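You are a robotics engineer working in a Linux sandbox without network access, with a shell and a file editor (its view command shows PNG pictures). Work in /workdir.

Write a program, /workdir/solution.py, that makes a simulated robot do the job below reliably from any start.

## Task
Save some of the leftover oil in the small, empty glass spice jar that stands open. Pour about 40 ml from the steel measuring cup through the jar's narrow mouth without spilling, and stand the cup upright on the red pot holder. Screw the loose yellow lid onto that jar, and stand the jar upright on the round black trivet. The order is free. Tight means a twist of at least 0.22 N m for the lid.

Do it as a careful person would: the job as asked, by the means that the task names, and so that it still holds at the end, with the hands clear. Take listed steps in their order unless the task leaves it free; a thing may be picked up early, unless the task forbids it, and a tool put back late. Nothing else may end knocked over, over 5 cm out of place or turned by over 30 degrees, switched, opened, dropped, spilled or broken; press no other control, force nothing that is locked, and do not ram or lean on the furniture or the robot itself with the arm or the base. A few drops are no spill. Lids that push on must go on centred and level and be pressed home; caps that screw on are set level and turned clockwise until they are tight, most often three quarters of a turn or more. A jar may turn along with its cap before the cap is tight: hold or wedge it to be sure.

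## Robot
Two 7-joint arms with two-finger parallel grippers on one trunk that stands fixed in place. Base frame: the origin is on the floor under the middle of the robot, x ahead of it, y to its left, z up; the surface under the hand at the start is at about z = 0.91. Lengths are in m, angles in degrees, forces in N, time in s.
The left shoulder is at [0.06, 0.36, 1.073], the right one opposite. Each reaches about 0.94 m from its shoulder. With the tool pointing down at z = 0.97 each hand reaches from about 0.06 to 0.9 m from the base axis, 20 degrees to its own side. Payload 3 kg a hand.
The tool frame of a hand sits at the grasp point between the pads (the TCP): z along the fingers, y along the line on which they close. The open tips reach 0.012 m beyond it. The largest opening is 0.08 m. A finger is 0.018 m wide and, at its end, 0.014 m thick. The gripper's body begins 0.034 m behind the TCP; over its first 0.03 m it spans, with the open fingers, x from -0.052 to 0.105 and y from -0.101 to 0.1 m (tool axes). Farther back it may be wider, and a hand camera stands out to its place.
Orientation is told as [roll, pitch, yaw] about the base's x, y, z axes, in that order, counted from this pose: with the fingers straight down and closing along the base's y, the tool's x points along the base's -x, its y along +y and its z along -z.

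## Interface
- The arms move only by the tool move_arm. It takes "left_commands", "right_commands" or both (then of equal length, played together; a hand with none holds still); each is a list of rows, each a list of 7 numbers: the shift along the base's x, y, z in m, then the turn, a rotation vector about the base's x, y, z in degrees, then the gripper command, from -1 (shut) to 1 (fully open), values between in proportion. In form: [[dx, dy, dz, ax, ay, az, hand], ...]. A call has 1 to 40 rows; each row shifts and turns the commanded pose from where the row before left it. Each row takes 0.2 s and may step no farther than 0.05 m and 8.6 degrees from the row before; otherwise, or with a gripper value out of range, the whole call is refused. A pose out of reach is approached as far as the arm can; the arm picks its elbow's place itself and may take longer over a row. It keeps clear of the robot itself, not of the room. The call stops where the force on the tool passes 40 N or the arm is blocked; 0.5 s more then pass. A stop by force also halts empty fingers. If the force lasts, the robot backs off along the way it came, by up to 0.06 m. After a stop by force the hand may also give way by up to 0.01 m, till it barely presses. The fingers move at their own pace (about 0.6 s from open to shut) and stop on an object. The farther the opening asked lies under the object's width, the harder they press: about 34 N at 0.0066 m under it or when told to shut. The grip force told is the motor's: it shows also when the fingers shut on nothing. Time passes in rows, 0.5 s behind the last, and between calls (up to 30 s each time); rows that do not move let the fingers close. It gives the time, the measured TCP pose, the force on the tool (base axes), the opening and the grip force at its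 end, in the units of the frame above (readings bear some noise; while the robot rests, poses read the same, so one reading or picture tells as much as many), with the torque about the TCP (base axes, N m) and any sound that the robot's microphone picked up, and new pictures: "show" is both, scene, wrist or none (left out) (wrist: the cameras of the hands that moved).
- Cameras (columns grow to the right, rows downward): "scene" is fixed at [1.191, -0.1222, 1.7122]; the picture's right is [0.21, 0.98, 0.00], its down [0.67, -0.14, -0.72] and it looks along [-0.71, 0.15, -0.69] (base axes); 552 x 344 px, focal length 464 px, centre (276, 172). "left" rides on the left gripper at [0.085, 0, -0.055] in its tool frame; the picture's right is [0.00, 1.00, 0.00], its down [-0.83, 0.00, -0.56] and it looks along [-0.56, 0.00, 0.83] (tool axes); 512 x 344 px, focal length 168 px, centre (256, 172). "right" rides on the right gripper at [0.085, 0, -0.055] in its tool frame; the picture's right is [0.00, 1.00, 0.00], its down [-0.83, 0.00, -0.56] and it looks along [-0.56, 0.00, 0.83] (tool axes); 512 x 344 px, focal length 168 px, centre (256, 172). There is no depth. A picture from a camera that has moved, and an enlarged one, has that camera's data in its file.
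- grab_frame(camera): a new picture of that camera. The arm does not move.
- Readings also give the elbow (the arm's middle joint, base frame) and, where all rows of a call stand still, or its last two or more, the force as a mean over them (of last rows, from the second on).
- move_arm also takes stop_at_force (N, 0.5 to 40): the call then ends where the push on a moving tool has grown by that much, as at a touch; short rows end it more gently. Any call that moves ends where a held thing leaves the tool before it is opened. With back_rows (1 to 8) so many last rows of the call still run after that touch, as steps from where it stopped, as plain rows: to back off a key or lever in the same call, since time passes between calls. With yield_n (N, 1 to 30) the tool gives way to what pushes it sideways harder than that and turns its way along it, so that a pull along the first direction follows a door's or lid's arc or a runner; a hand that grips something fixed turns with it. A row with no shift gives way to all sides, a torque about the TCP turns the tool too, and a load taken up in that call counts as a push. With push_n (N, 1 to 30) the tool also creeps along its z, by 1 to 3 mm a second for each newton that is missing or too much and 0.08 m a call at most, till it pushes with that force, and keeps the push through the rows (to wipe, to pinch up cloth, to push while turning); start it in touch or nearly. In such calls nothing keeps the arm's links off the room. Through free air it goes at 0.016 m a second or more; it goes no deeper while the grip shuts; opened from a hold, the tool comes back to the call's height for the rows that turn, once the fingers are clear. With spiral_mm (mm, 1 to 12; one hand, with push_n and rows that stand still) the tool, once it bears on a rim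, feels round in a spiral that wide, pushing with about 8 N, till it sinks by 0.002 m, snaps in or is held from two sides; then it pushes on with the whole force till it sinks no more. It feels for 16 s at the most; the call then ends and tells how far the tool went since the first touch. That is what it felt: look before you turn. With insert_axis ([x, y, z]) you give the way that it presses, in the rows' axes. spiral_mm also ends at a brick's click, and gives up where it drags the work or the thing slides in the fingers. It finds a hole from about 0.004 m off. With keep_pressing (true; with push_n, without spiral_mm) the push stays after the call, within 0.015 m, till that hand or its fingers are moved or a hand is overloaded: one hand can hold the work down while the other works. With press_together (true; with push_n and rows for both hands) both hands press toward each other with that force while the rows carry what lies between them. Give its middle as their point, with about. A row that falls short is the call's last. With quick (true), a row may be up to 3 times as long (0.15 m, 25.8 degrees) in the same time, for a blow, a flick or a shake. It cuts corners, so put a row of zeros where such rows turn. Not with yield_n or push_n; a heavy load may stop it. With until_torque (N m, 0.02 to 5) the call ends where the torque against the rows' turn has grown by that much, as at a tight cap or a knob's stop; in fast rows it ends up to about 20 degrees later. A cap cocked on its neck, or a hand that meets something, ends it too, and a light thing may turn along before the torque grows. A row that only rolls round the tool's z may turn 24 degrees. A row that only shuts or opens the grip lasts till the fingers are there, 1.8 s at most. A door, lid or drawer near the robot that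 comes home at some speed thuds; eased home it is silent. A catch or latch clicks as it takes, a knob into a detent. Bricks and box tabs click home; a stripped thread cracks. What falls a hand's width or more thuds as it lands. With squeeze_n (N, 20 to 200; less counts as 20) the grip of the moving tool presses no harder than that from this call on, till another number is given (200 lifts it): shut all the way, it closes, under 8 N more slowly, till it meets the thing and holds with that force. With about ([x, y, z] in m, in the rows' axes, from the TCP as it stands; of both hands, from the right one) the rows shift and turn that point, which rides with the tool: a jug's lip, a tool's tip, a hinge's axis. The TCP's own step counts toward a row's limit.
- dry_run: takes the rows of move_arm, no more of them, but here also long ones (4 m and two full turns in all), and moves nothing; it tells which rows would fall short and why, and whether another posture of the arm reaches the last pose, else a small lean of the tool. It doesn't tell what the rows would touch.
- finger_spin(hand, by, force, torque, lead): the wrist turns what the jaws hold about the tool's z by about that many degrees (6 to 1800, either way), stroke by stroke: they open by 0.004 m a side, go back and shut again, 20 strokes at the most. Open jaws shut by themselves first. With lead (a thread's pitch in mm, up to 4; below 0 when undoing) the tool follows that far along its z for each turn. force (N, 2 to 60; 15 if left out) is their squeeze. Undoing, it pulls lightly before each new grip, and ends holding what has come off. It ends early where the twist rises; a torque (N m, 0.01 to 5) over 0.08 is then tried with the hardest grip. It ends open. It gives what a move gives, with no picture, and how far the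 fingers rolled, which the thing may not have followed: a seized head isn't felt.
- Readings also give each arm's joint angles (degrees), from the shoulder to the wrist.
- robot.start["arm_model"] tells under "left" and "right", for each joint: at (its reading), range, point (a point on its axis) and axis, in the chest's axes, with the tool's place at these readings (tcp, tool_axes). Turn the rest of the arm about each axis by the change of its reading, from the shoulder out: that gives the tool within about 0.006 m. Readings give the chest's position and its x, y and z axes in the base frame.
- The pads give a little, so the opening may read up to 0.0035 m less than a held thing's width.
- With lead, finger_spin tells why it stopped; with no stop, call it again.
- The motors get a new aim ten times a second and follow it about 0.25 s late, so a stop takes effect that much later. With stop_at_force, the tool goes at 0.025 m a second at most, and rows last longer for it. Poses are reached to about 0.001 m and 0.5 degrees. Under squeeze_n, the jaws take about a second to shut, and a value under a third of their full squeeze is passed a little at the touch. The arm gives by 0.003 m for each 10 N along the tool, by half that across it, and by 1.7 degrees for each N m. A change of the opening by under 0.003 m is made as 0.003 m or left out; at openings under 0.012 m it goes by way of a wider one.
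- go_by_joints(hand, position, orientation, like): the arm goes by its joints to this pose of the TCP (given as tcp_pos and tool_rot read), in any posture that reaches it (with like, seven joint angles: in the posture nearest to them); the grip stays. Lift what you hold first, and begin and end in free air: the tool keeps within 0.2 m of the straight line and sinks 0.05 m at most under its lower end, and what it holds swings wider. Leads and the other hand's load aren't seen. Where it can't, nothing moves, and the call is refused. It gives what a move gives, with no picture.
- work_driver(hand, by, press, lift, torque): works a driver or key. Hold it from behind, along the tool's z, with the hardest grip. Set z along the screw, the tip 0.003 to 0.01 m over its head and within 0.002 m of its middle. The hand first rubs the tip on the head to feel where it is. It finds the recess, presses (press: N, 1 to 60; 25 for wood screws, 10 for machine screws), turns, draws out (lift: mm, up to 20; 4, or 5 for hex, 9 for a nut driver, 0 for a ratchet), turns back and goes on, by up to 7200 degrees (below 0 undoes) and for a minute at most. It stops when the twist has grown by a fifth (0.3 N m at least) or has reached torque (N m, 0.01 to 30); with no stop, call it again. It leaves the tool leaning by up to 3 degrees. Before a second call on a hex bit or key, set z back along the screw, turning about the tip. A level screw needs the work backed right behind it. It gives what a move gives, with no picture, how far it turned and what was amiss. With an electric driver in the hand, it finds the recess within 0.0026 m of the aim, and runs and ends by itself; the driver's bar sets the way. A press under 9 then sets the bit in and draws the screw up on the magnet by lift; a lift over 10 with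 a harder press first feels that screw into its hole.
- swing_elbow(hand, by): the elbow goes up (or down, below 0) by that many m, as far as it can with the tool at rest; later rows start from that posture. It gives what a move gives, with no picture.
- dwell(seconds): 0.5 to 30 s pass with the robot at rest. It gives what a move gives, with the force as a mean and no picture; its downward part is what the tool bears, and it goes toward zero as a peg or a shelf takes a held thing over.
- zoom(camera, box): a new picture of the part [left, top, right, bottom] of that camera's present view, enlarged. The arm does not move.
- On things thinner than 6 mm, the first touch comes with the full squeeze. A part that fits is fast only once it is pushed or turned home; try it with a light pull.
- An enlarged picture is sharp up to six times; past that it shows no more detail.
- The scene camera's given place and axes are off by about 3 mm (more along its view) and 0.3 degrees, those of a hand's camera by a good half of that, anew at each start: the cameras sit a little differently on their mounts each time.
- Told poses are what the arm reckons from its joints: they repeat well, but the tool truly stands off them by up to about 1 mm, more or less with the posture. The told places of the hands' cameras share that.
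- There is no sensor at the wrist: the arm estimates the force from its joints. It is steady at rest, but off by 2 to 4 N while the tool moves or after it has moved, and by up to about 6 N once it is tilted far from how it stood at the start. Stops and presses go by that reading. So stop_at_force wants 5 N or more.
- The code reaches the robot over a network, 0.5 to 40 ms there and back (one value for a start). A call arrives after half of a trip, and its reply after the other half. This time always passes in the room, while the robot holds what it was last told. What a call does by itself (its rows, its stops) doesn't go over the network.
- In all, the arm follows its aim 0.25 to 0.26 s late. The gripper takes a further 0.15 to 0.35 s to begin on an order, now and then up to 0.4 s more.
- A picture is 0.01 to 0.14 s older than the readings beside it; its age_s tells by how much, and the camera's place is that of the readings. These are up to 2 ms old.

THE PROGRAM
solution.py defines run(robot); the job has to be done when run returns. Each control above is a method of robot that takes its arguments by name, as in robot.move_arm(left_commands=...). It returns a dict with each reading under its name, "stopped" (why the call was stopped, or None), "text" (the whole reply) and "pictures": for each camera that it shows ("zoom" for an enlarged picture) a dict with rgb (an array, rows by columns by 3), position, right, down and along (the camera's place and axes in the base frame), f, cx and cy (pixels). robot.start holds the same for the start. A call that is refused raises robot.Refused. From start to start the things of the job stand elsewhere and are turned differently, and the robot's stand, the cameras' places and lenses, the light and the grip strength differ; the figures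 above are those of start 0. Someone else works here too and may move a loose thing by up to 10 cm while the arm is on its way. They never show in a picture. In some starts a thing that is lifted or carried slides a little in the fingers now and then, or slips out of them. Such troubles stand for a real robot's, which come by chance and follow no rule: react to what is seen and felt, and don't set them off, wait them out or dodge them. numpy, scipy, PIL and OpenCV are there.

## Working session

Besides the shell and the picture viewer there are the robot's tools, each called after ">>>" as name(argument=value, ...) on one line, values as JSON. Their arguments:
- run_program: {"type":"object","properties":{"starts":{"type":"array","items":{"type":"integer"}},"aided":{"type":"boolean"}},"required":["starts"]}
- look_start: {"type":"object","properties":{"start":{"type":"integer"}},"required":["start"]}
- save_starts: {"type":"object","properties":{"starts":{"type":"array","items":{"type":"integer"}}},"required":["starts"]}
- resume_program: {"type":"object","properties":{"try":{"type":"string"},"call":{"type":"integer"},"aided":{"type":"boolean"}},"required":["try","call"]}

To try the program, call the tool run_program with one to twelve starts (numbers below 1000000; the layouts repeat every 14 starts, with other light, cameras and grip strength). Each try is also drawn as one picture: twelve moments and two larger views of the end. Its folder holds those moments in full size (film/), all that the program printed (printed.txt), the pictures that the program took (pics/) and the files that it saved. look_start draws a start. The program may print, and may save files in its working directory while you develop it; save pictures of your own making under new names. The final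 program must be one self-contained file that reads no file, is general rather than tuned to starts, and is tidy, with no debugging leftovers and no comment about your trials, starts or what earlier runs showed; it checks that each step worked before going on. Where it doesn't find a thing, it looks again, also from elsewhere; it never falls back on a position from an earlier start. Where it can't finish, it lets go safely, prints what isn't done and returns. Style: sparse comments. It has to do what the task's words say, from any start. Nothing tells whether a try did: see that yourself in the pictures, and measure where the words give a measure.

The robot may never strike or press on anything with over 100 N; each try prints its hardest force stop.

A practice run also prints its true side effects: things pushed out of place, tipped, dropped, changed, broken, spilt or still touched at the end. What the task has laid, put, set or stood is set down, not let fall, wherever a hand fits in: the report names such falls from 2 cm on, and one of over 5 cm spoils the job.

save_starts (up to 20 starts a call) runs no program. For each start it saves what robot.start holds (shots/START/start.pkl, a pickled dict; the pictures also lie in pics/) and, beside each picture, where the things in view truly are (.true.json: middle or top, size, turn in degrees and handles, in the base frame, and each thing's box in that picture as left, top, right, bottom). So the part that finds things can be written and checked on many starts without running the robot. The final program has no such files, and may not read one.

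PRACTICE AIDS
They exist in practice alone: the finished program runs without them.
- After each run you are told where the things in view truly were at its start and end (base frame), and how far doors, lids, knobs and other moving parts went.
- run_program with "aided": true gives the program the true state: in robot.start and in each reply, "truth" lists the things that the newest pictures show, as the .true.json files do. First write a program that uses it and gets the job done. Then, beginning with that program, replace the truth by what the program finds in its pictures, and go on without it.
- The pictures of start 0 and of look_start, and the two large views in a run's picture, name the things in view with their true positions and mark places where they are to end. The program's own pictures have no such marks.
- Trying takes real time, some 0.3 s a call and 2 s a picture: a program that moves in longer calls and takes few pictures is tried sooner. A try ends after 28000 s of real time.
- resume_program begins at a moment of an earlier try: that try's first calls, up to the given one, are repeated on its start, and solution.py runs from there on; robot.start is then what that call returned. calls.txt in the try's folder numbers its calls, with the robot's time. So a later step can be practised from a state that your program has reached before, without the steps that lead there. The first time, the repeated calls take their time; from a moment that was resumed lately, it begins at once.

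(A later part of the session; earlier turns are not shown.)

```bash
cd /workdir; cat dev/tcup.py dev/toil.py dev/tjar.py dev/tfit.py dev/ov.py dev/show.py dev/truth.py
```

```text
import sys; sys.path.insert(0,'dev')
from ov import *
from scipy.optimize import minimize
def TV(f):
    v,d=LV(f); v.position=d['mount']; v.axes=CAMERA_AXES; d['up']=d['frame'][2]; return v,d
ARC=heading(np.r_[35:165:1.5,195:325:1.5])
def pose(p):  # x,y,z (mm), pitch, roll  ; cup frame: z down into the cup
    R=turn([0,1,0],-p[3])@turn([1,0,0],p[4]); return R@(np.array([65+p[0],p[1],-2+p[2]])*1e-3),R
def rim_score(v,light,p,w=3e-4):
    c,R=pose(p); U=ARC@R.T
    return float(known_mean(np.tanh((abs(contrast(v,light,c+CUP_RIM_R*U,w*U)))[:,None]/0.3))[0])
def fit_rim(v,pitch=None):
    light=v.light
    best=max(((rim_score(v,light,p,5e-4),p) for p in ([x,y,0,t,0] for x in np.arange(-3,4,.5) for y in (-.5,0,.5) for t in np.arange(-1,9,.5))))[1]
    r=minimize(lambda p:-rim_score(v,light,[*p,0]),best[:4],method='Nelder-Mead',options=dict(initial_simplex=np.vstack([best[:4],best[:4]+np.diag([.5,.3,.5,.7])]),xatol=.02,fatol=1e-4))
    return -r.fun,np.r_[r.x,0]
if __name__=='__main__':
    ims=[]
    for f in ['runs/014_start0/006_r_shut.pkl','runs/014_start0/013_r_tilt.pkl','runs/014_start0/047_r_rest.pkl','runs/014_start8/006_r_shut.pkl','runs/014_start8/013_r_tilt.pkl','runs/014_start8/047_r_rest.pkl']:
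        v,d=TV(f); q,p=fit_rim(v); print(f,q,p); c,R=pose(p)
        im=big(d,3); draw(im,v,c+CUP_RIM_R*RING@R.T,k=3); draw(im,v,c+(0.036*RING+0.050*UP)@R.T,(0,255,0),k=3); ims.append(im[:750,250:1300])
    tile(ims,3,W=1800)
import sys; sys.path.insert(0,'dev')
from tcup import *
import functools
D=0.050
def wall(z,R0,R1): return R1+(R0-R1)*z/D
def volume(n,h,R0,R1):  # oil where n.p < h ; n = up in cup frame
    z=(np.arange(100)+.5)*D/100; r=wall(z,R0,R1); s=np.hypot(n[0],n[1])+1e-9
    u=np.clip((h-n[2]*z)/s/r,-1,1)
    return (r*r*(np.pi-np.arccos(u)+u*np.sqrt(1-u*u))).sum()*D/100*1e6
def shore(n,h,R0,R1):
    k=(R0-R1)/D; a=RING@n; z=(h-R1*a)/(n[2]+k*a); ok=(z>0.001)&(z<D-0.002)
    W=wall(z,R0,R1)[:,None]*RING+z[:,None]*UP; 
    t=n-(RING@n)[:,None]*RING; t/=np.linalg.norm(t,axis=1,keepdims=True)
    s=np.hypot(n[0],n[1]); e=np.array([n[0],n[1],0])/s; b=(h-n[2]*D)/s; w=np.sqrt(max((R0-.002)**2-b*b,0))
    F=b*e+np.arange(-w,w,0.0025)[:,None]*np.cross(UP,e)+D*UP
    return W[ok],t[ok],F,np.tile(e,(len(F),1))
def fit_oil(v,d,p,R0=.036,R1=.038,part=2):
    c,R=pose(p); n=R.T@d['up']; r,g,b=np.moveaxis(v.rgb,2,0); oily=np.log((g+.03)/(b+.03))
    def score(h,w):
        W,t,F,e=shore(n,h,R0,R1); P,T=[(W,t),(F,e),(np.r_[W,F],np.r_[t,e])][part]
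        if len(P)<5: return 0
        return np.nansum(np.tanh(-contrast(v,oily,c+P@R.T,w*T@R.T)/0.3))/len(P)
    hs=np.arange(-0.06,-0.015,0.0005); h=hs[np.argmax([score(h,1.2e-3) for h in hs])]
    hs=h+np.arange(-.002,.002,.0001); sc=[score(h,1.2e-3) for h in hs]; h=hs[np.argmax(sc)]
    return max(sc),h,volume(n,h,R0,R1),n
if __name__=='__main__':
  for s in (0,8,18):
    print('start',s)
    for f in sorted(glob.glob(f'runs/014_start{s}/*_r_[tr][iue][lns]*.pkl')):
        v,d=TV(f); q,p=fit_rim(v); o=[fit_oil(v,d,p,part=k) for k in(0,1,2)]; n=o[0][3]
        lip=-0.0385*np.hypot(n[0],n[1])
        print(f[-14:-4],f'tilt {np.degrees(np.arccos(-n[2])):5.1f} rim {q:.2f}',p[:4],' V wall/floor/both',np.array([x[2] for x in o]),'q',np.array([x[0] for x in o]),f'head {(o[2][1]-lip)*1e3:.1f}')
import sys; sys.path.insert(0,'dev')
from ov import *
def disc(v,foot):
    blue=np.log(v.rgb[...,2]+.05); H=v.position[2]-TABLE
    def score(t,w):
        c=np.c_[t[:,:2],np.full(len(t),TABLE)]+t[:,2:]*UP
        return known_mean(np.tanh(contrast(v,blue,c[:,None]+0.019*RING,w*RING).T/0.5),0.4)
    t=np.array([*foot[:2],0.035]); A=np.diag([.25,.25,1.])
    sc=[search(lambda t:score(t,4e-4),np.array([*foot[:2],L]),0.0025,0.00025,np.eye(3)[:2]) for L in np.arange(0.004,0.065,0.001)]
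    q,t=max(sc,key=lambda s:s[0])
    q,t=search(lambda t:score(t,2.5e-4),t,0.0012,0.00015,A)
    return q,t,H
if __name__=='__main__':
  for s in (0,8,18):
    fs=sorted(glob.glob(f'runs/014_start{s}/*nadir.pkl'))
    for k in range(3):
        v,d=LV(fs[4*k]); q,foot=fit_jar(v,above(d['point'],0)); out=[]
        for f in fs[4*k+1:4*k+4]:
            v,d=LV(f); q,t,H=disc(v,foot); out.append((q,H,t[2],(H-t[2])/0.019))
        o=np.array(out); r,L=np.polyfit(o[:,3],o[:,1],1)
        print(s,k,'q',o[:,0],'H',o[:,1]*1e3,'L(19)',o[:,2]*1e3,'r_in',round(r*1e3,2),'L',round(L*1e3,1))
import sys,glob,pickle,time; sys.path.insert(0,'dev')
from src import *; from truth import truth
import re
np.set_printoptions(precision=2,suppress=True,linewidth=170)
def LV(f):
    d=pickle.load(open(f,'rb')); return View(d,white=d['white']),d
def st(f): return int(re.search(r'start(\d+)',f).group(1))
if __name__=='__main__':
  for pat,fit,k in (('jar_nadir',fit_jar,'jar'),('jar_pre',fit_jar,'jar'),('lid_nadir',fit_lid,'lid'),('cup_high',fit_cup,'cup'),('cup_pre',fit_cup,'cup')):
    print(pat); t0=time.time()
    for f in sorted(glob.glob(f'runs/01[12]_*/*{pat}.pkl')):
        v,d=LV(f); T=truth(st(f)); q,p=fit(v,above(d['guess'],0)+[0.004,-0.003,0])
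        false=max(fit(v,above(T[k],0)+0.03*u,0.015)[0] for u in heading(np.array([0,90,180,270.])))
        s=f'  {st(f):3d} q={q:.2f} false={false:.2f} err={(p[:2]-T[k])*1e3}'
        if k=='cup':
            q,a=fit_handle(v,p); s+=f' handle {q:.2f} {wrap(a-T["yaw"]):.1f}'
        print(s)
    print(time.time()-t0)
import sys; sys.path.insert(0,'dev')
from tfit import *; from show import tile
def draw(im,v,P,col=(255,0,0),k=1):
    for u in v.project(P).reshape(-1,2):
        if np.isfinite(u).all() and abs(u).max()<5000: cv2.circle(im,(int((u[0]*k-.5)*16),int((u[1]*k-.5)*16)),16,col,-1,cv2.LINE_AA,4)
def big(d,k=2): return cv2.resize(d['rgb'],None,fx=k,fy=k,interpolation=cv2.INTER_CUBIC)
if __name__=='__main__':
    ims=[]
    for f in ['runs/011_start2/004_jar_pre.pkl','runs/012_start14/004_jar_pre.pkl','runs/012_start1/004_jar_pre.pkl','runs/012_start22/004_jar_pre.pkl']:
        v,d=LV(f); q,p=fit_jar(v,above(d['guess'],0)); im=big(d); draw(im,v,p+outline(v,JAR_SHAPE,p)[0],k=2); draw(im,v,p+0.014*RING[::3]+0.1*UP,(0,255,0),k=2); ims.append(im)
    tile(ims,2)
import sys,pickle,numpy as np,cv2
from PIL import Image
def load(f):
    if f.endswith('.pkl'): return pickle.load(open(f,'rb'))['rgb']
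    return np.array(Image.open(f).convert('RGB'))
def tile(ims,ncol,out='/workdir/dev/t.png',names=None,W=1600):
    w=W//ncol; h=int(w*344/512); o=[]
    for i,im in enumerate(ims):
        k=min(w/im.shape[1],h/im.shape[0]); im=cv2.resize(im,(int(im.shape[1]*k),int(im.shape[0]*k)),interpolation=cv2.INTER_AREA)
        c=np.zeros((h,w,3),np.uint8); c[:im.shape[0],:im.shape[1]]=im
        if names: cv2.putText(c,names[i],(3,12),0,0.4,(255,255,0),1)
        o.append(c)
    while len(o)%ncol: o.append(o[0]*0)
    Image.fromarray(np.vstack([np.hstack(o[i:i+ncol]) for i in range(0,len(o),ncol)])).save(out)
if __name__=='__main__':
    fs=sys.argv[2:]; tile([load(f) for f in fs],int(sys.argv[1]),names=[f.replace('runs/','').replace('start','')[:-4] for f in fs])
import json,pickle,numpy as np,glob
def truth(i):
    T={}
    for k in range(i%14,40,14):
      for c in('scene','left','right'):
        for t in json.load(open(f'/workdir/shots/{k}/pics/000_{c}.true.json'))['things']:
            if 'centre' not in t: continue
            n=t['name']
            if n=='lid' and t['centre'][2]>0.95: n='lid2'
            T[n]=t
    c=T['measuring cup']; d=np.array([np.cos(np.radians(c['yaw'])),np.sin(np.radians(c['yaw']))])
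    return dict(cup=np.array(c['centre'][:2])-0.0435*d,yaw=c['yaw'],jar=np.array(T['paprika jar']['centre'][:2]),lid=np.array(T['lid']['centre'][:2]),
        pad=np.array(T['pot holder']['centre'][:2]),trivet=np.array(T['trivet']['centre'][:2]),all=T)
def start(i): return pickle.load(open(f'/workdir/shots/{i}/start.pkl','rb'))
```

```bash
cd /workdir; python dev/show.py 3 runs/014_start0/006_r_shut.pkl runs/014_start0/008_r_run.pkl runs/014_start0/012_r_tilt.pkl runs/014_start0/013_r_tilt.pkl runs/014_start0/016_r_tilt.pkl runs/014_start0/017_r_rest.pkl runs/014_start0/022_l_nadir.pkl runs/014_start0/024_l_nadir.pkl runs/014_start0/040_l_nadir.pkl 2>&1 | tail -3; ls runs/014_start0 | head -80
```

```text
    if f.endswith('.pkl'): return pickle.load(open(f,'rb'))['rgb']
                                              ~~~~^^^^^^^^
FileNotFoundError: [Errno 2] No such file or directory: 'runs/014_start0/040_l_nadir.pkl'
001_l_inspect.pkl
002_r_inspect.pkl
003_r_reach_for_cup.pkl
004_r_reach_for_cup.pkl
005_r_reach_for_cup.pkl
006_r_shut.pkl
007_r_run.pkl
008_r_run.pkl
009_r_tilt.pkl
010_r_tilt.pkl
011_r_tilt.pkl
012_r_tilt.pkl
013_r_tilt.pkl
014_r_tilt.pkl
015_r_tilt.pkl
016_r_tilt.pkl
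017_r_rest.pkl
018_r_tilt.pkl
019_r_tilt.pkl
020_r_tilt.pkl
021_l_nadir.pkl
022_l_nadir.pkl
023_l_nadir.pkl
024_l_nadir.pkl
025_r_run.pkl
026_r_tilt.pkl
027_r_tilt.pkl
028_r_tilt.pkl
029_r_tilt.pkl
030_r_tilt.pkl
031_r_tilt.pkl
032_r_rest.pkl
033_r_tilt.pkl
034_r_tilt.pkl
035_r_tilt.pkl
036_l_nadir.pkl
037_l_nadir.pkl
038_l_nadir.pkl
039_l_nadir.pkl
040_r_run.pkl
041_r_tilt.pkl
042_r_tilt.pkl
043_r_tilt.pkl
044_r_tilt.pkl
045_r_tilt.pkl
046_r_tilt.pkl
047_r_rest.pkl
048_r_tilt.pkl
049_r_tilt.pkl
050_r_tilt.pkl
051_l_nadir.pkl
052_l_nadir.pkl
053_l_nadir.pkl
054_l_nadir.pkl
calls.txt
film
film.png
log.txt
pics
printed.txt
solution.py
```

```bash
cd /workdir; cat shots/0/pics/000_scene.true.json | head -c 3000; echo; cat dev/kpour.py; cat dev/kin.py
```

```text
{"time_s": 0.0, "things": [{"name": "measuring cup", "centre": [0.466, -0.008, 0.936], "size": [0.165, 0.078, 0.052], "yaw": -79.0, "tilt": 0, "foot_top_z": [0.91, 0.962], "handles": [[0.475, -0.055, 0.96]], "box": [223, 171, 293, 210]}, {"name": "paprika jar", "centre": [0.683, 0.045, 0.96], "size": [0.043, 0.043, 0.1], "yaw": 35.0, "tilt": 0, "foot_top_z": [0.91, 1.01], "box": [293, 241, 316, 287]}, {"name": "pot holder", "centre": [0.484, -0.272, 0.916], "size": [0.182, 0.201, 0.012], "yaw": -13.0, "tilt": 0, "foot_top_z": [0.91, 0.922], "box": [84, 194, 189, 263]}, {"name": "trivet", "top": [0.718, 0.281, 0.928], "size": [0.122, 0.122], "yaw": 23.0}, {"name": "lid", "centre": [0.52, 0.12, 0.919], "size": [0.039, 0.039, 0.018], "yaw": 90.0, "tilt": 0, "foot_top_z": [0.91, 0.928], "box": [309, 202, 327, 219]}, {"name": "lid", "centre": [0.54, -0.43, 1.004], "size": [0.039, 0.039, 0.018], "yaw": 90.0, "tilt": 0, "foot_top_z": [0.995, 1.013], "box": [37, 221, 61, 242]}, {"name": "trivet", "centre": [0.718, 0.281,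 0.919], "size": [0.18, 0.18, 0.018], "yaw": 23.0, "tilt": 0, "foot_top_z": [0.91, 0.928], "box": [376, 233, 469, 309]}, {"name": "oregano jar", "centre": [0.54, -0.43, 0.96], "size": [0.043, 0.043, 0.1], "yaw": 90.0, "tilt": 0, "foot_top_z": [0.91, 1.01], "box": [41, 231, 75, 268]}]}
import sys; sys.path.insert(0,'dev')
from kin import Arm as K, line, rpy
from src import *
np.set_printoptions(precision=2,suppress=True,linewidth=170)
a=K('right')
for s in (-1,1):
 dls=(-90,-60,-30,30,45,60,75,90)
 print('s',s,dls)
 for jar in ([0.386,0.151],[0.439,-0.032],[0.525,0.224],[0.57,0.06],[0.629,0.0],[0.683,0.045],[0.68,0.15],[0.62,-0.1]):
    al=bearing(np.array(jar)-SHOULDER['right'])
    out=[]
    for dl in dls:
        far=al+dl; yaw=far+90*s
        if yaw-al<-125: yaw+=360
        d=-heading(far); R0=orientation(yaw); lip=np.array([0.065,0,-0.002])+0.039*(R0.T@d)
        def pp(phi):
            R=orientation(yaw,lean_toward(far,phi)); return above(jar,0.1+min(0.06,0.005+0.014/np.tan(np.radians(max(phi,1)))))-R@lip,R
        if apart(pp(0)[0],SHOULDER['right'])>0.775: out.append('       far       '); continue
        P=[(a.t+(pp(0)[0]-a.t)*t,orientation(yaw*t)) for t in np.linspace(0,1,10)]
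        q,w,e=a.track(a.q0,P); w=999; sp=0
        for p in range(0,88,7):
            q2,w2,e2=a.track(q,[pp(p)]); sp=max(sp,abs(q2-q).max()/7); q=q2; w=min(w,w2); e=max(e,e2)
            if e>0.004: break
        out.append(f'   fail at {p:2d}    ' if e>0.004 else f'm{w:2.0f} v{sp:3.1f} {q[4]:4.0f} {q[5]:3.0f}')
    print(f'{jar[0]:.2f} {jar[1]:5.2f}','|'.join(out))
import pickle,numpy as np
from scipy.spatial.transform import Rotation as Rot
R0=np.diag([-1.,1.,-1.])
def rot(axis,deg):
    a=np.array(axis,float); return Rot.from_rotvec(a/np.linalg.norm(a)*np.radians(deg)).as_matrix()
def rpy(r,p,y): return Rot.from_euler('xyz',[r,p,y],degrees=True).as_matrix()@R0
S=pickle.load(open('/workdir/shots/0/start.pkl','rb'))
def rod(a,t):
    K=np.array([[0,-a[2],a[1]],[a[2],0,-a[0]],[-a[1],a[0],0]]); return np.eye(3)+np.sin(t)*K+(1-np.cos(t))*K@K
class Arm:
    def __init__(s,h):
        m=S['arm_model'][h]; s.q0=np.array(m['at']); s.lim=np.array(m['range']); s.P=np.array(m['point'])+[0,0,1.073]; s.A=np.array(m['axis']); s.A/=np.linalg.norm(s.A,axis=1)[:,None]
        s.t=np.array(m['tcp'])+[0,0,1.073]; s.R=np.array(m['tool_axes']).T
    def fk(s,q):
        R=np.eye(3); t=np.zeros(3); Ps=[]; As=[]
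        for i in range(7):
            Ps.append(R@s.P[i]+t); As.append(R@s.A[i])
            Ri=rod(s.A[i],np.radians(q[i]-s.q0[i])); t=t+R@(s.P[i]-Ri@s.P[i]); R=R@Ri
        return R@s.t+t,R@s.R,np.array(Ps),np.array(As)
    def ik(s,p,R,q,it=60,k=0.3):
        q=np.array(q,float); mid=s.lim.mean(1); half=(s.lim[:,1]-s.lim[:,0])/2
        for n in range(it):
            pp,RR,Ps,As=s.fk(q); e=np.r_[p-pp,Rot.from_matrix(R@RR.T).as_rotvec()*0.3]
            J=np.vstack([np.cross(As,pp-Ps).T,As.T*0.3]); Ji=J.T@np.linalg.inv(J@J.T+1e-5*np.eye(6))
            x=(q-mid)/half; g=-k*x**5*(n<it-5)
            dq=np.degrees(Ji@e+(np.eye(7)-Ji@J)@g); dq*=min(1,15/max(abs(dq).max(),1e-9)); q=np.clip(q+dq,s.lim[:,0],s.lim[:,1])
        return q,np.linalg.norm(e)
    def margin(s,q): return min((q-s.lim[:,0]).min(),(s.lim[:,1]-q).min())
    def track(s,q,poses,k=0.05):
        worst=999;err=0
        for p,R in poses:
            q,e=s.ik(p,R,q,it=12,k=k); worst=min(worst,s.margin(q)); err=max(err,e)
        return q,worst,err
def line(p0,R0_,p1,R1,n=20):
    rv=Rot.from_matrix(R1@R0_.T).as_rotvec()
    return [(np.array(p0)+(np.array(p1)-p0)*t,Rot.from_rotvec(rv*t).as_matrix()@R0_) for t in np.linspace(0,1,n)[1:]]
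if __name__=='__main__':
    np.set_printoptions(precision=2,suppress=True,linewidth=150)
    a=Arm('right')
    for g in ([0.56,0.06,1.05],[0.56,0.15,1.05],[0.62,0.1,1.05],[0.5,0.1,1.05]):
      for beta in (0,70,90,110):
        u=np.array([np.cos(np.radians(beta)),np.sin(np.radians(beta)),0]); g=np.array(g)
        p1=g-0.15*u+[0,0,0.1]
        P=line(a.t,a.R,p1,rpy(0,0,beta))+line(p1,rpy(0,0,beta),g-0.1*u,rpy(0,-90,beta))+line(g-0.1*u,rpy(0,-90,beta),g,rpy(0,-90,beta),5)
        q,w,e=a.track(a.q0,P); Ps=a.fk(q)[2]
        print(g,beta,np.round(q),round(w),round(e,4),'wrist',Ps[4],'elbow',Ps[3])
```

```bash
cd /workdir; python dev/show.py 3 runs/014_start0/006_r_shut.pkl runs/014_start0/008_r_run.pkl runs/014_start0/012_r_tilt.pkl runs/014_start0/013_r_tilt.pkl runs/014_start0/016_r_tilt.pkl runs/014_start0/017_r_rest.pkl runs/014_start0/022_l_nadir.pkl runs/014_start0/024_l_nadir.pkl runs/014_start0/054_l_nadir.pkl
```

```text
(no output)
```

View /workdir/dev/t.png

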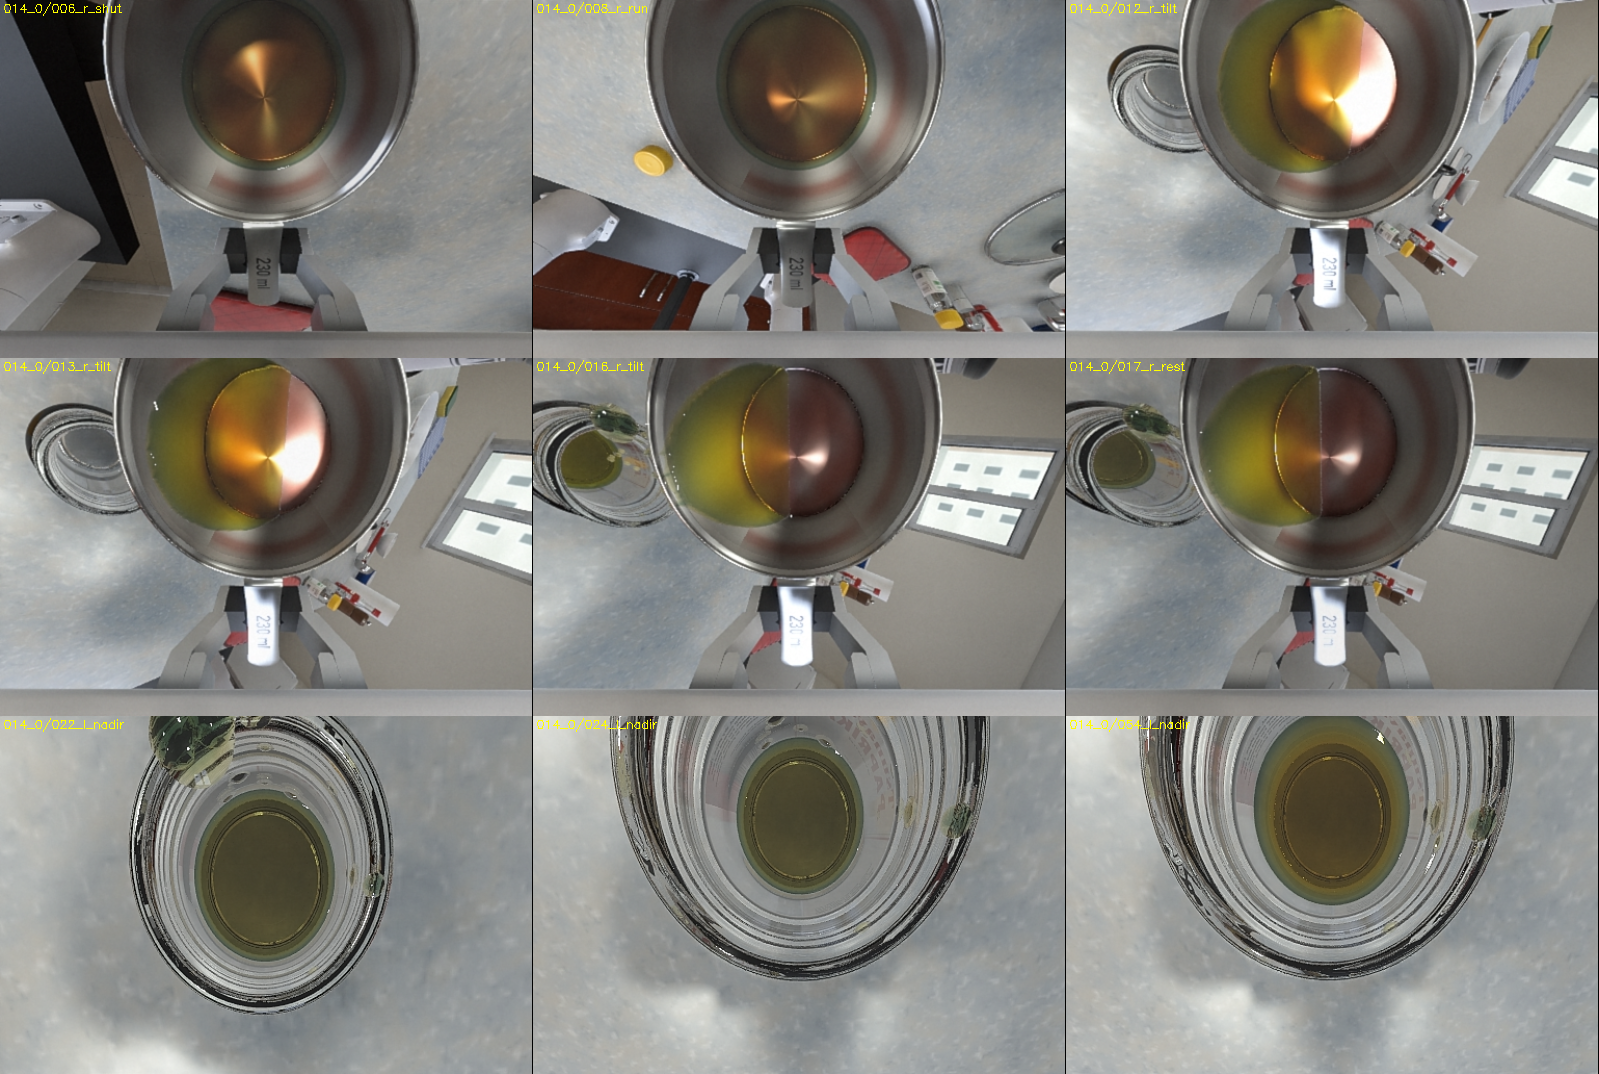

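```bash
cd /workdir; ls runs | tr '\n' ' '; python dev/show.py 4 $(ls runs/01[12]_*/*cup_pre.pkl | head -16)
```

```text
002_start0 003_start0 004_start0 005_start0 006_start0 007_start4 008_start0 009_start0 011_start2 011_start9 012_start1 012_start10 012_start12 012_start14 012_start17 012_start18 012_start20 012_start22 012_start25 012_start27 012_start5 012_start7 013_start0 013_start5 013_start8 014_start0 014_start18 014_start8 
```

View /workdir/dev/t.png

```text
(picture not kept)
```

```bash
cd /workdir; python dev/toil.py 2>&1 | head -42
```

```text
start 0
/007_r_run tilt   0.3 rim 0.77 [ 1.3   0.65  0.21 -0.37]  V wall/floor/both [57.95  0.   57.95] q [0.15 0.   0.15] head -35.7
/008_r_run tilt   1.5 rim 0.90 [0.85 0.1  0.2  1.64]  V wall/floor/both [58.28  1.   58.28] q [0.15 0.16 0.15] head -34.9
009_r_tilt tilt  15.0 rim 0.93 [1.08 0.19 0.02 2.02]  V wall/floor/both [42.39 35.96 42.39] q [0.13 0.25 0.13] head -28.4
010_r_tilt tilt  24.9 rim 0.95 [ 1.37  0.24 -0.38  2.49]  V wall/floor/both [51.94  0.02  0.02] q [0.49 0.94 0.94] head -43.3
011_r_tilt tilt  31.8 rim 0.92 [1.06 0.26 0.04 2.25]  V wall/floor/both [50.79 39.1  51.59] q [0.57 0.35 0.49] head -12.5
012_r_tilt tilt  37.9 rim 0.93 [ 1.51  0.3  -0.71  2.9 ]  V wall/floor/both [51.8 51.8 51.8] q [0.56 0.55 0.56] head -7.8
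013_r_tilt tilt  41.7 rim 0.93 [ 1.21  0.32 -0.09  2.38]  V wall/floor/both [50.42  0.04 51.57] q [0.53 0.79 0.58] head -5.0
014_r_tilt tilt  46.6 rim 0.93 [ 1.23  0.26 -0.14  2.48]  V wall/floor/both [51.66 51.66 51.66] q [0.52 0.7  0.59] head -1.5
015_r_tilt tilt  50.8 rim 0.88 [1.01 0.21 0.47 1.94]  V wall/floor/both [43.25 44.33 44.69] q [0.53 0.71 0.6 ] head -0.6
016_r_tilt tilt  55.6 rim 0.93 [ 1.45  0.16 -0.46  2.8 ]  V wall/floor/both [33.1  34.69 33.41] q [0.63 0.69 0.64] head -0.8
017_r_rest tilt  55.6 rim 0.92 [0.87 0.1  0.67 1.85]  V wall/floor/both [32.8  32.18 32.49] q [0.66 0.77 0.7 ] head -1.1
018_r_tilt tilt  52.0 rim 0.88 [ 1.45  0.16 -0.48  2.77]  V wall/floor/both [32.09 31.49 32.09] q [0.64 0.72 0.67] head -3.5
019_r_tilt tilt  46.0 rim 0.94 [1.15 0.14 0.01 2.38]  V wall/floor/both [32.4  33.01 32.7 ] q [0.75 0.77 0.76] head -7.4
020_r_tilt tilt   2.2 rim 0.92 [ 0.89 -0.03  0.23  2.25]  V wall/floor/both [33.17  1.52 33.17] q [0.14 0.11 0.14] head -40.4
/025_r_run tilt   2.3 rim 0.92 [ 1.02  0.   -0.03  2.53]  V wall/floor/both [36.87  1.6  36.87] q [0.14 0.12 0.14] head -39.4
026_r_tilt tilt  30.5 rim 0.94 [0.88 0.08 0.06 2.53]  V wall/floor/both [31.15 32.11 31.79] q [0.64 0.62 0.63] head -19.0
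027_r_tilt tilt  42.5 rim 0.92 [ 1.24  0.13 -0.14  2.66]  V wall/floor/both [32.66 34.83 33.27] q [0.72 0.75 0.71] head -9.7
028_r_tilt tilt  53.2 rim 0.92 [1.05 0.17 0.3  2.18]  V wall/floor/both [32.12 33.04 32.73] q [0.7  0.69 0.68] head -2.6
029_r_tilt tilt  56.5 rim 0.94 [1.12 0.15 0.12 2.38]  V wall/floor/both [30.87 30.87 30.87] q [0.67 0.75 0.7 ] head -1.1
030_r_tilt tilt  60.5 rim 0.93 [1.08 0.12 0.1  2.45]  V wall/floor/both [26.08 26.08 26.08] q [0.67 0.76 0.71] head -0.3
031_r_tilt tilt  64.5 rim 0.92 [1.04 0.14 0.2  2.34]  V wall/floor/both [20.13 20.64 20.38] q [0.66 0.71 0.68] head -0.0
032_r_rest tilt  64.5 rim 0.92 [1.08 0.13 0.11 2.42]  V wall/floor/both [19.11 19.36 19.11] q [0.67 0.76 0.71] head -0.5
033_r_tilt tilt  60.3 rim 0.93 [1.12 0.09 0.08 2.42]  V wall/floor/both [18.93 18.93 18.93] q [0.71 0.75 0.72] head -3.1
034_r_tilt tilt  54.0 rim 0.93 [ 1.17  0.03 -0.03  2.55]  V wall/floor/both [18.66 20.27 19.11] q [0.73 0.69 0.69] head -7.2
035_r_tilt tilt   2.7 rim 0.93 [ 1.01 -0.06 -0.03  2.61]  V wall/floor/both [2.52 1.77 9.59] q [0.12 0.12 0.12] head -45.8
/040_r_run tilt   2.7 rim 0.92 [ 0.91 -0.15  0.16  2.47]  V wall/floor/both [ 2.78  1.75 21.51] q [0.12 0.12 0.11] head -42.9
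041_r_tilt tilt  30.0 rim 0.94 [0.86 0.02 0.11 2.5 ]  V wall/floor/both [24.76 24.76 24.76] q [0.22 0.17 0.2 ] head -21.6
042_r_tilt tilt  42.3 rim 0.93 [0.99 0.04 0.14 2.54]  V wall/floor/both [18.76 19.44 19.22] q [0.66 0.75 0.7 ] head -15.1
043_r_tilt tilt  60.8 rim 0.93 [1.09 0.09 0.03 2.59]  V wall/floor/both [18.82 19.3  19.06] q [0.75 0.77 0.76] head -2.8
044_r_tilt tilt  64.7 rim 0.92 [1.07 0.1  0.06 2.56]  V wall/floor/both [17.51 17.74 17.74] q [0.65 0.74 0.69] head -1.0
045_r_tilt tilt  68.6 rim 0.91 [1.1  0.06 0.03 2.59]  V wall/floor/both [14.69 14.69 14.69] q [0.6  0.65 0.62] head -0.0
046_r_tilt tilt  72.7 rim 0.91 [0.97 0.06 0.2  2.47]  V wall/floor/both [ 9.29 10.26  9.67] q [0.63 0.71 0.64] head -0.1
047_r_rest tilt  72.7 rim 0.91 [1.02 0.05 0.11 2.56]  V wall/floor/both [ 9.48 10.26  9.48] q [0.62 0.69 0.63] head -0.2
048_r_tilt tilt  69.1 rim 0.91 [1.03 0.02 0.11 2.53]  V wall/floor/both [10.22 10.59 10.03] q [0.61 0.67 0.63] head -2.0
049_r_tilt tilt  62.9 rim 0.93 [ 1.18 -0.   -0.05  2.62]  V wall/floor/both [ 9.84 10.52 10.01] q [0.67 0.78 0.72] head -5.9
050_r_tilt tilt   2.6 rim 0.91 [ 0.93 -0.26  0.08  2.56]  V wall/floor/both [2.47 5.93 5.93] q [0.33 0.16 0.21] head -46.8
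start 8
/007_r_run tilt   3.2 rim 0.88 [0.88 0.4  0.06 2.7 ]  V wall/floor/both [48.85  7.05 48.85] q [0.13 0.1  0.13] head -35.9
/008_r_run tilt   5.6 rim 0.84 [ 0.79  0.16 -0.22  5.69]  V wall/floor/both [46.68 10.66 46.68] q [0.14 0.05 0.14] head -34.7
009_r_tilt tilt  15.9 rim 0.90 [ 0.79  0.09 -0.19  5.64]  V wall/floor/both [35.33 38.69 36.99] q [0.12 0.11 0.12] head -28.9
010_r_tilt tilt  25.3 rim 0.90 [ 1.03  0.46 -0.1   5.64]  V wall/floor/both [50.37  0.03  0.03] q [0.53 0.51 0.51] head -43.0
```

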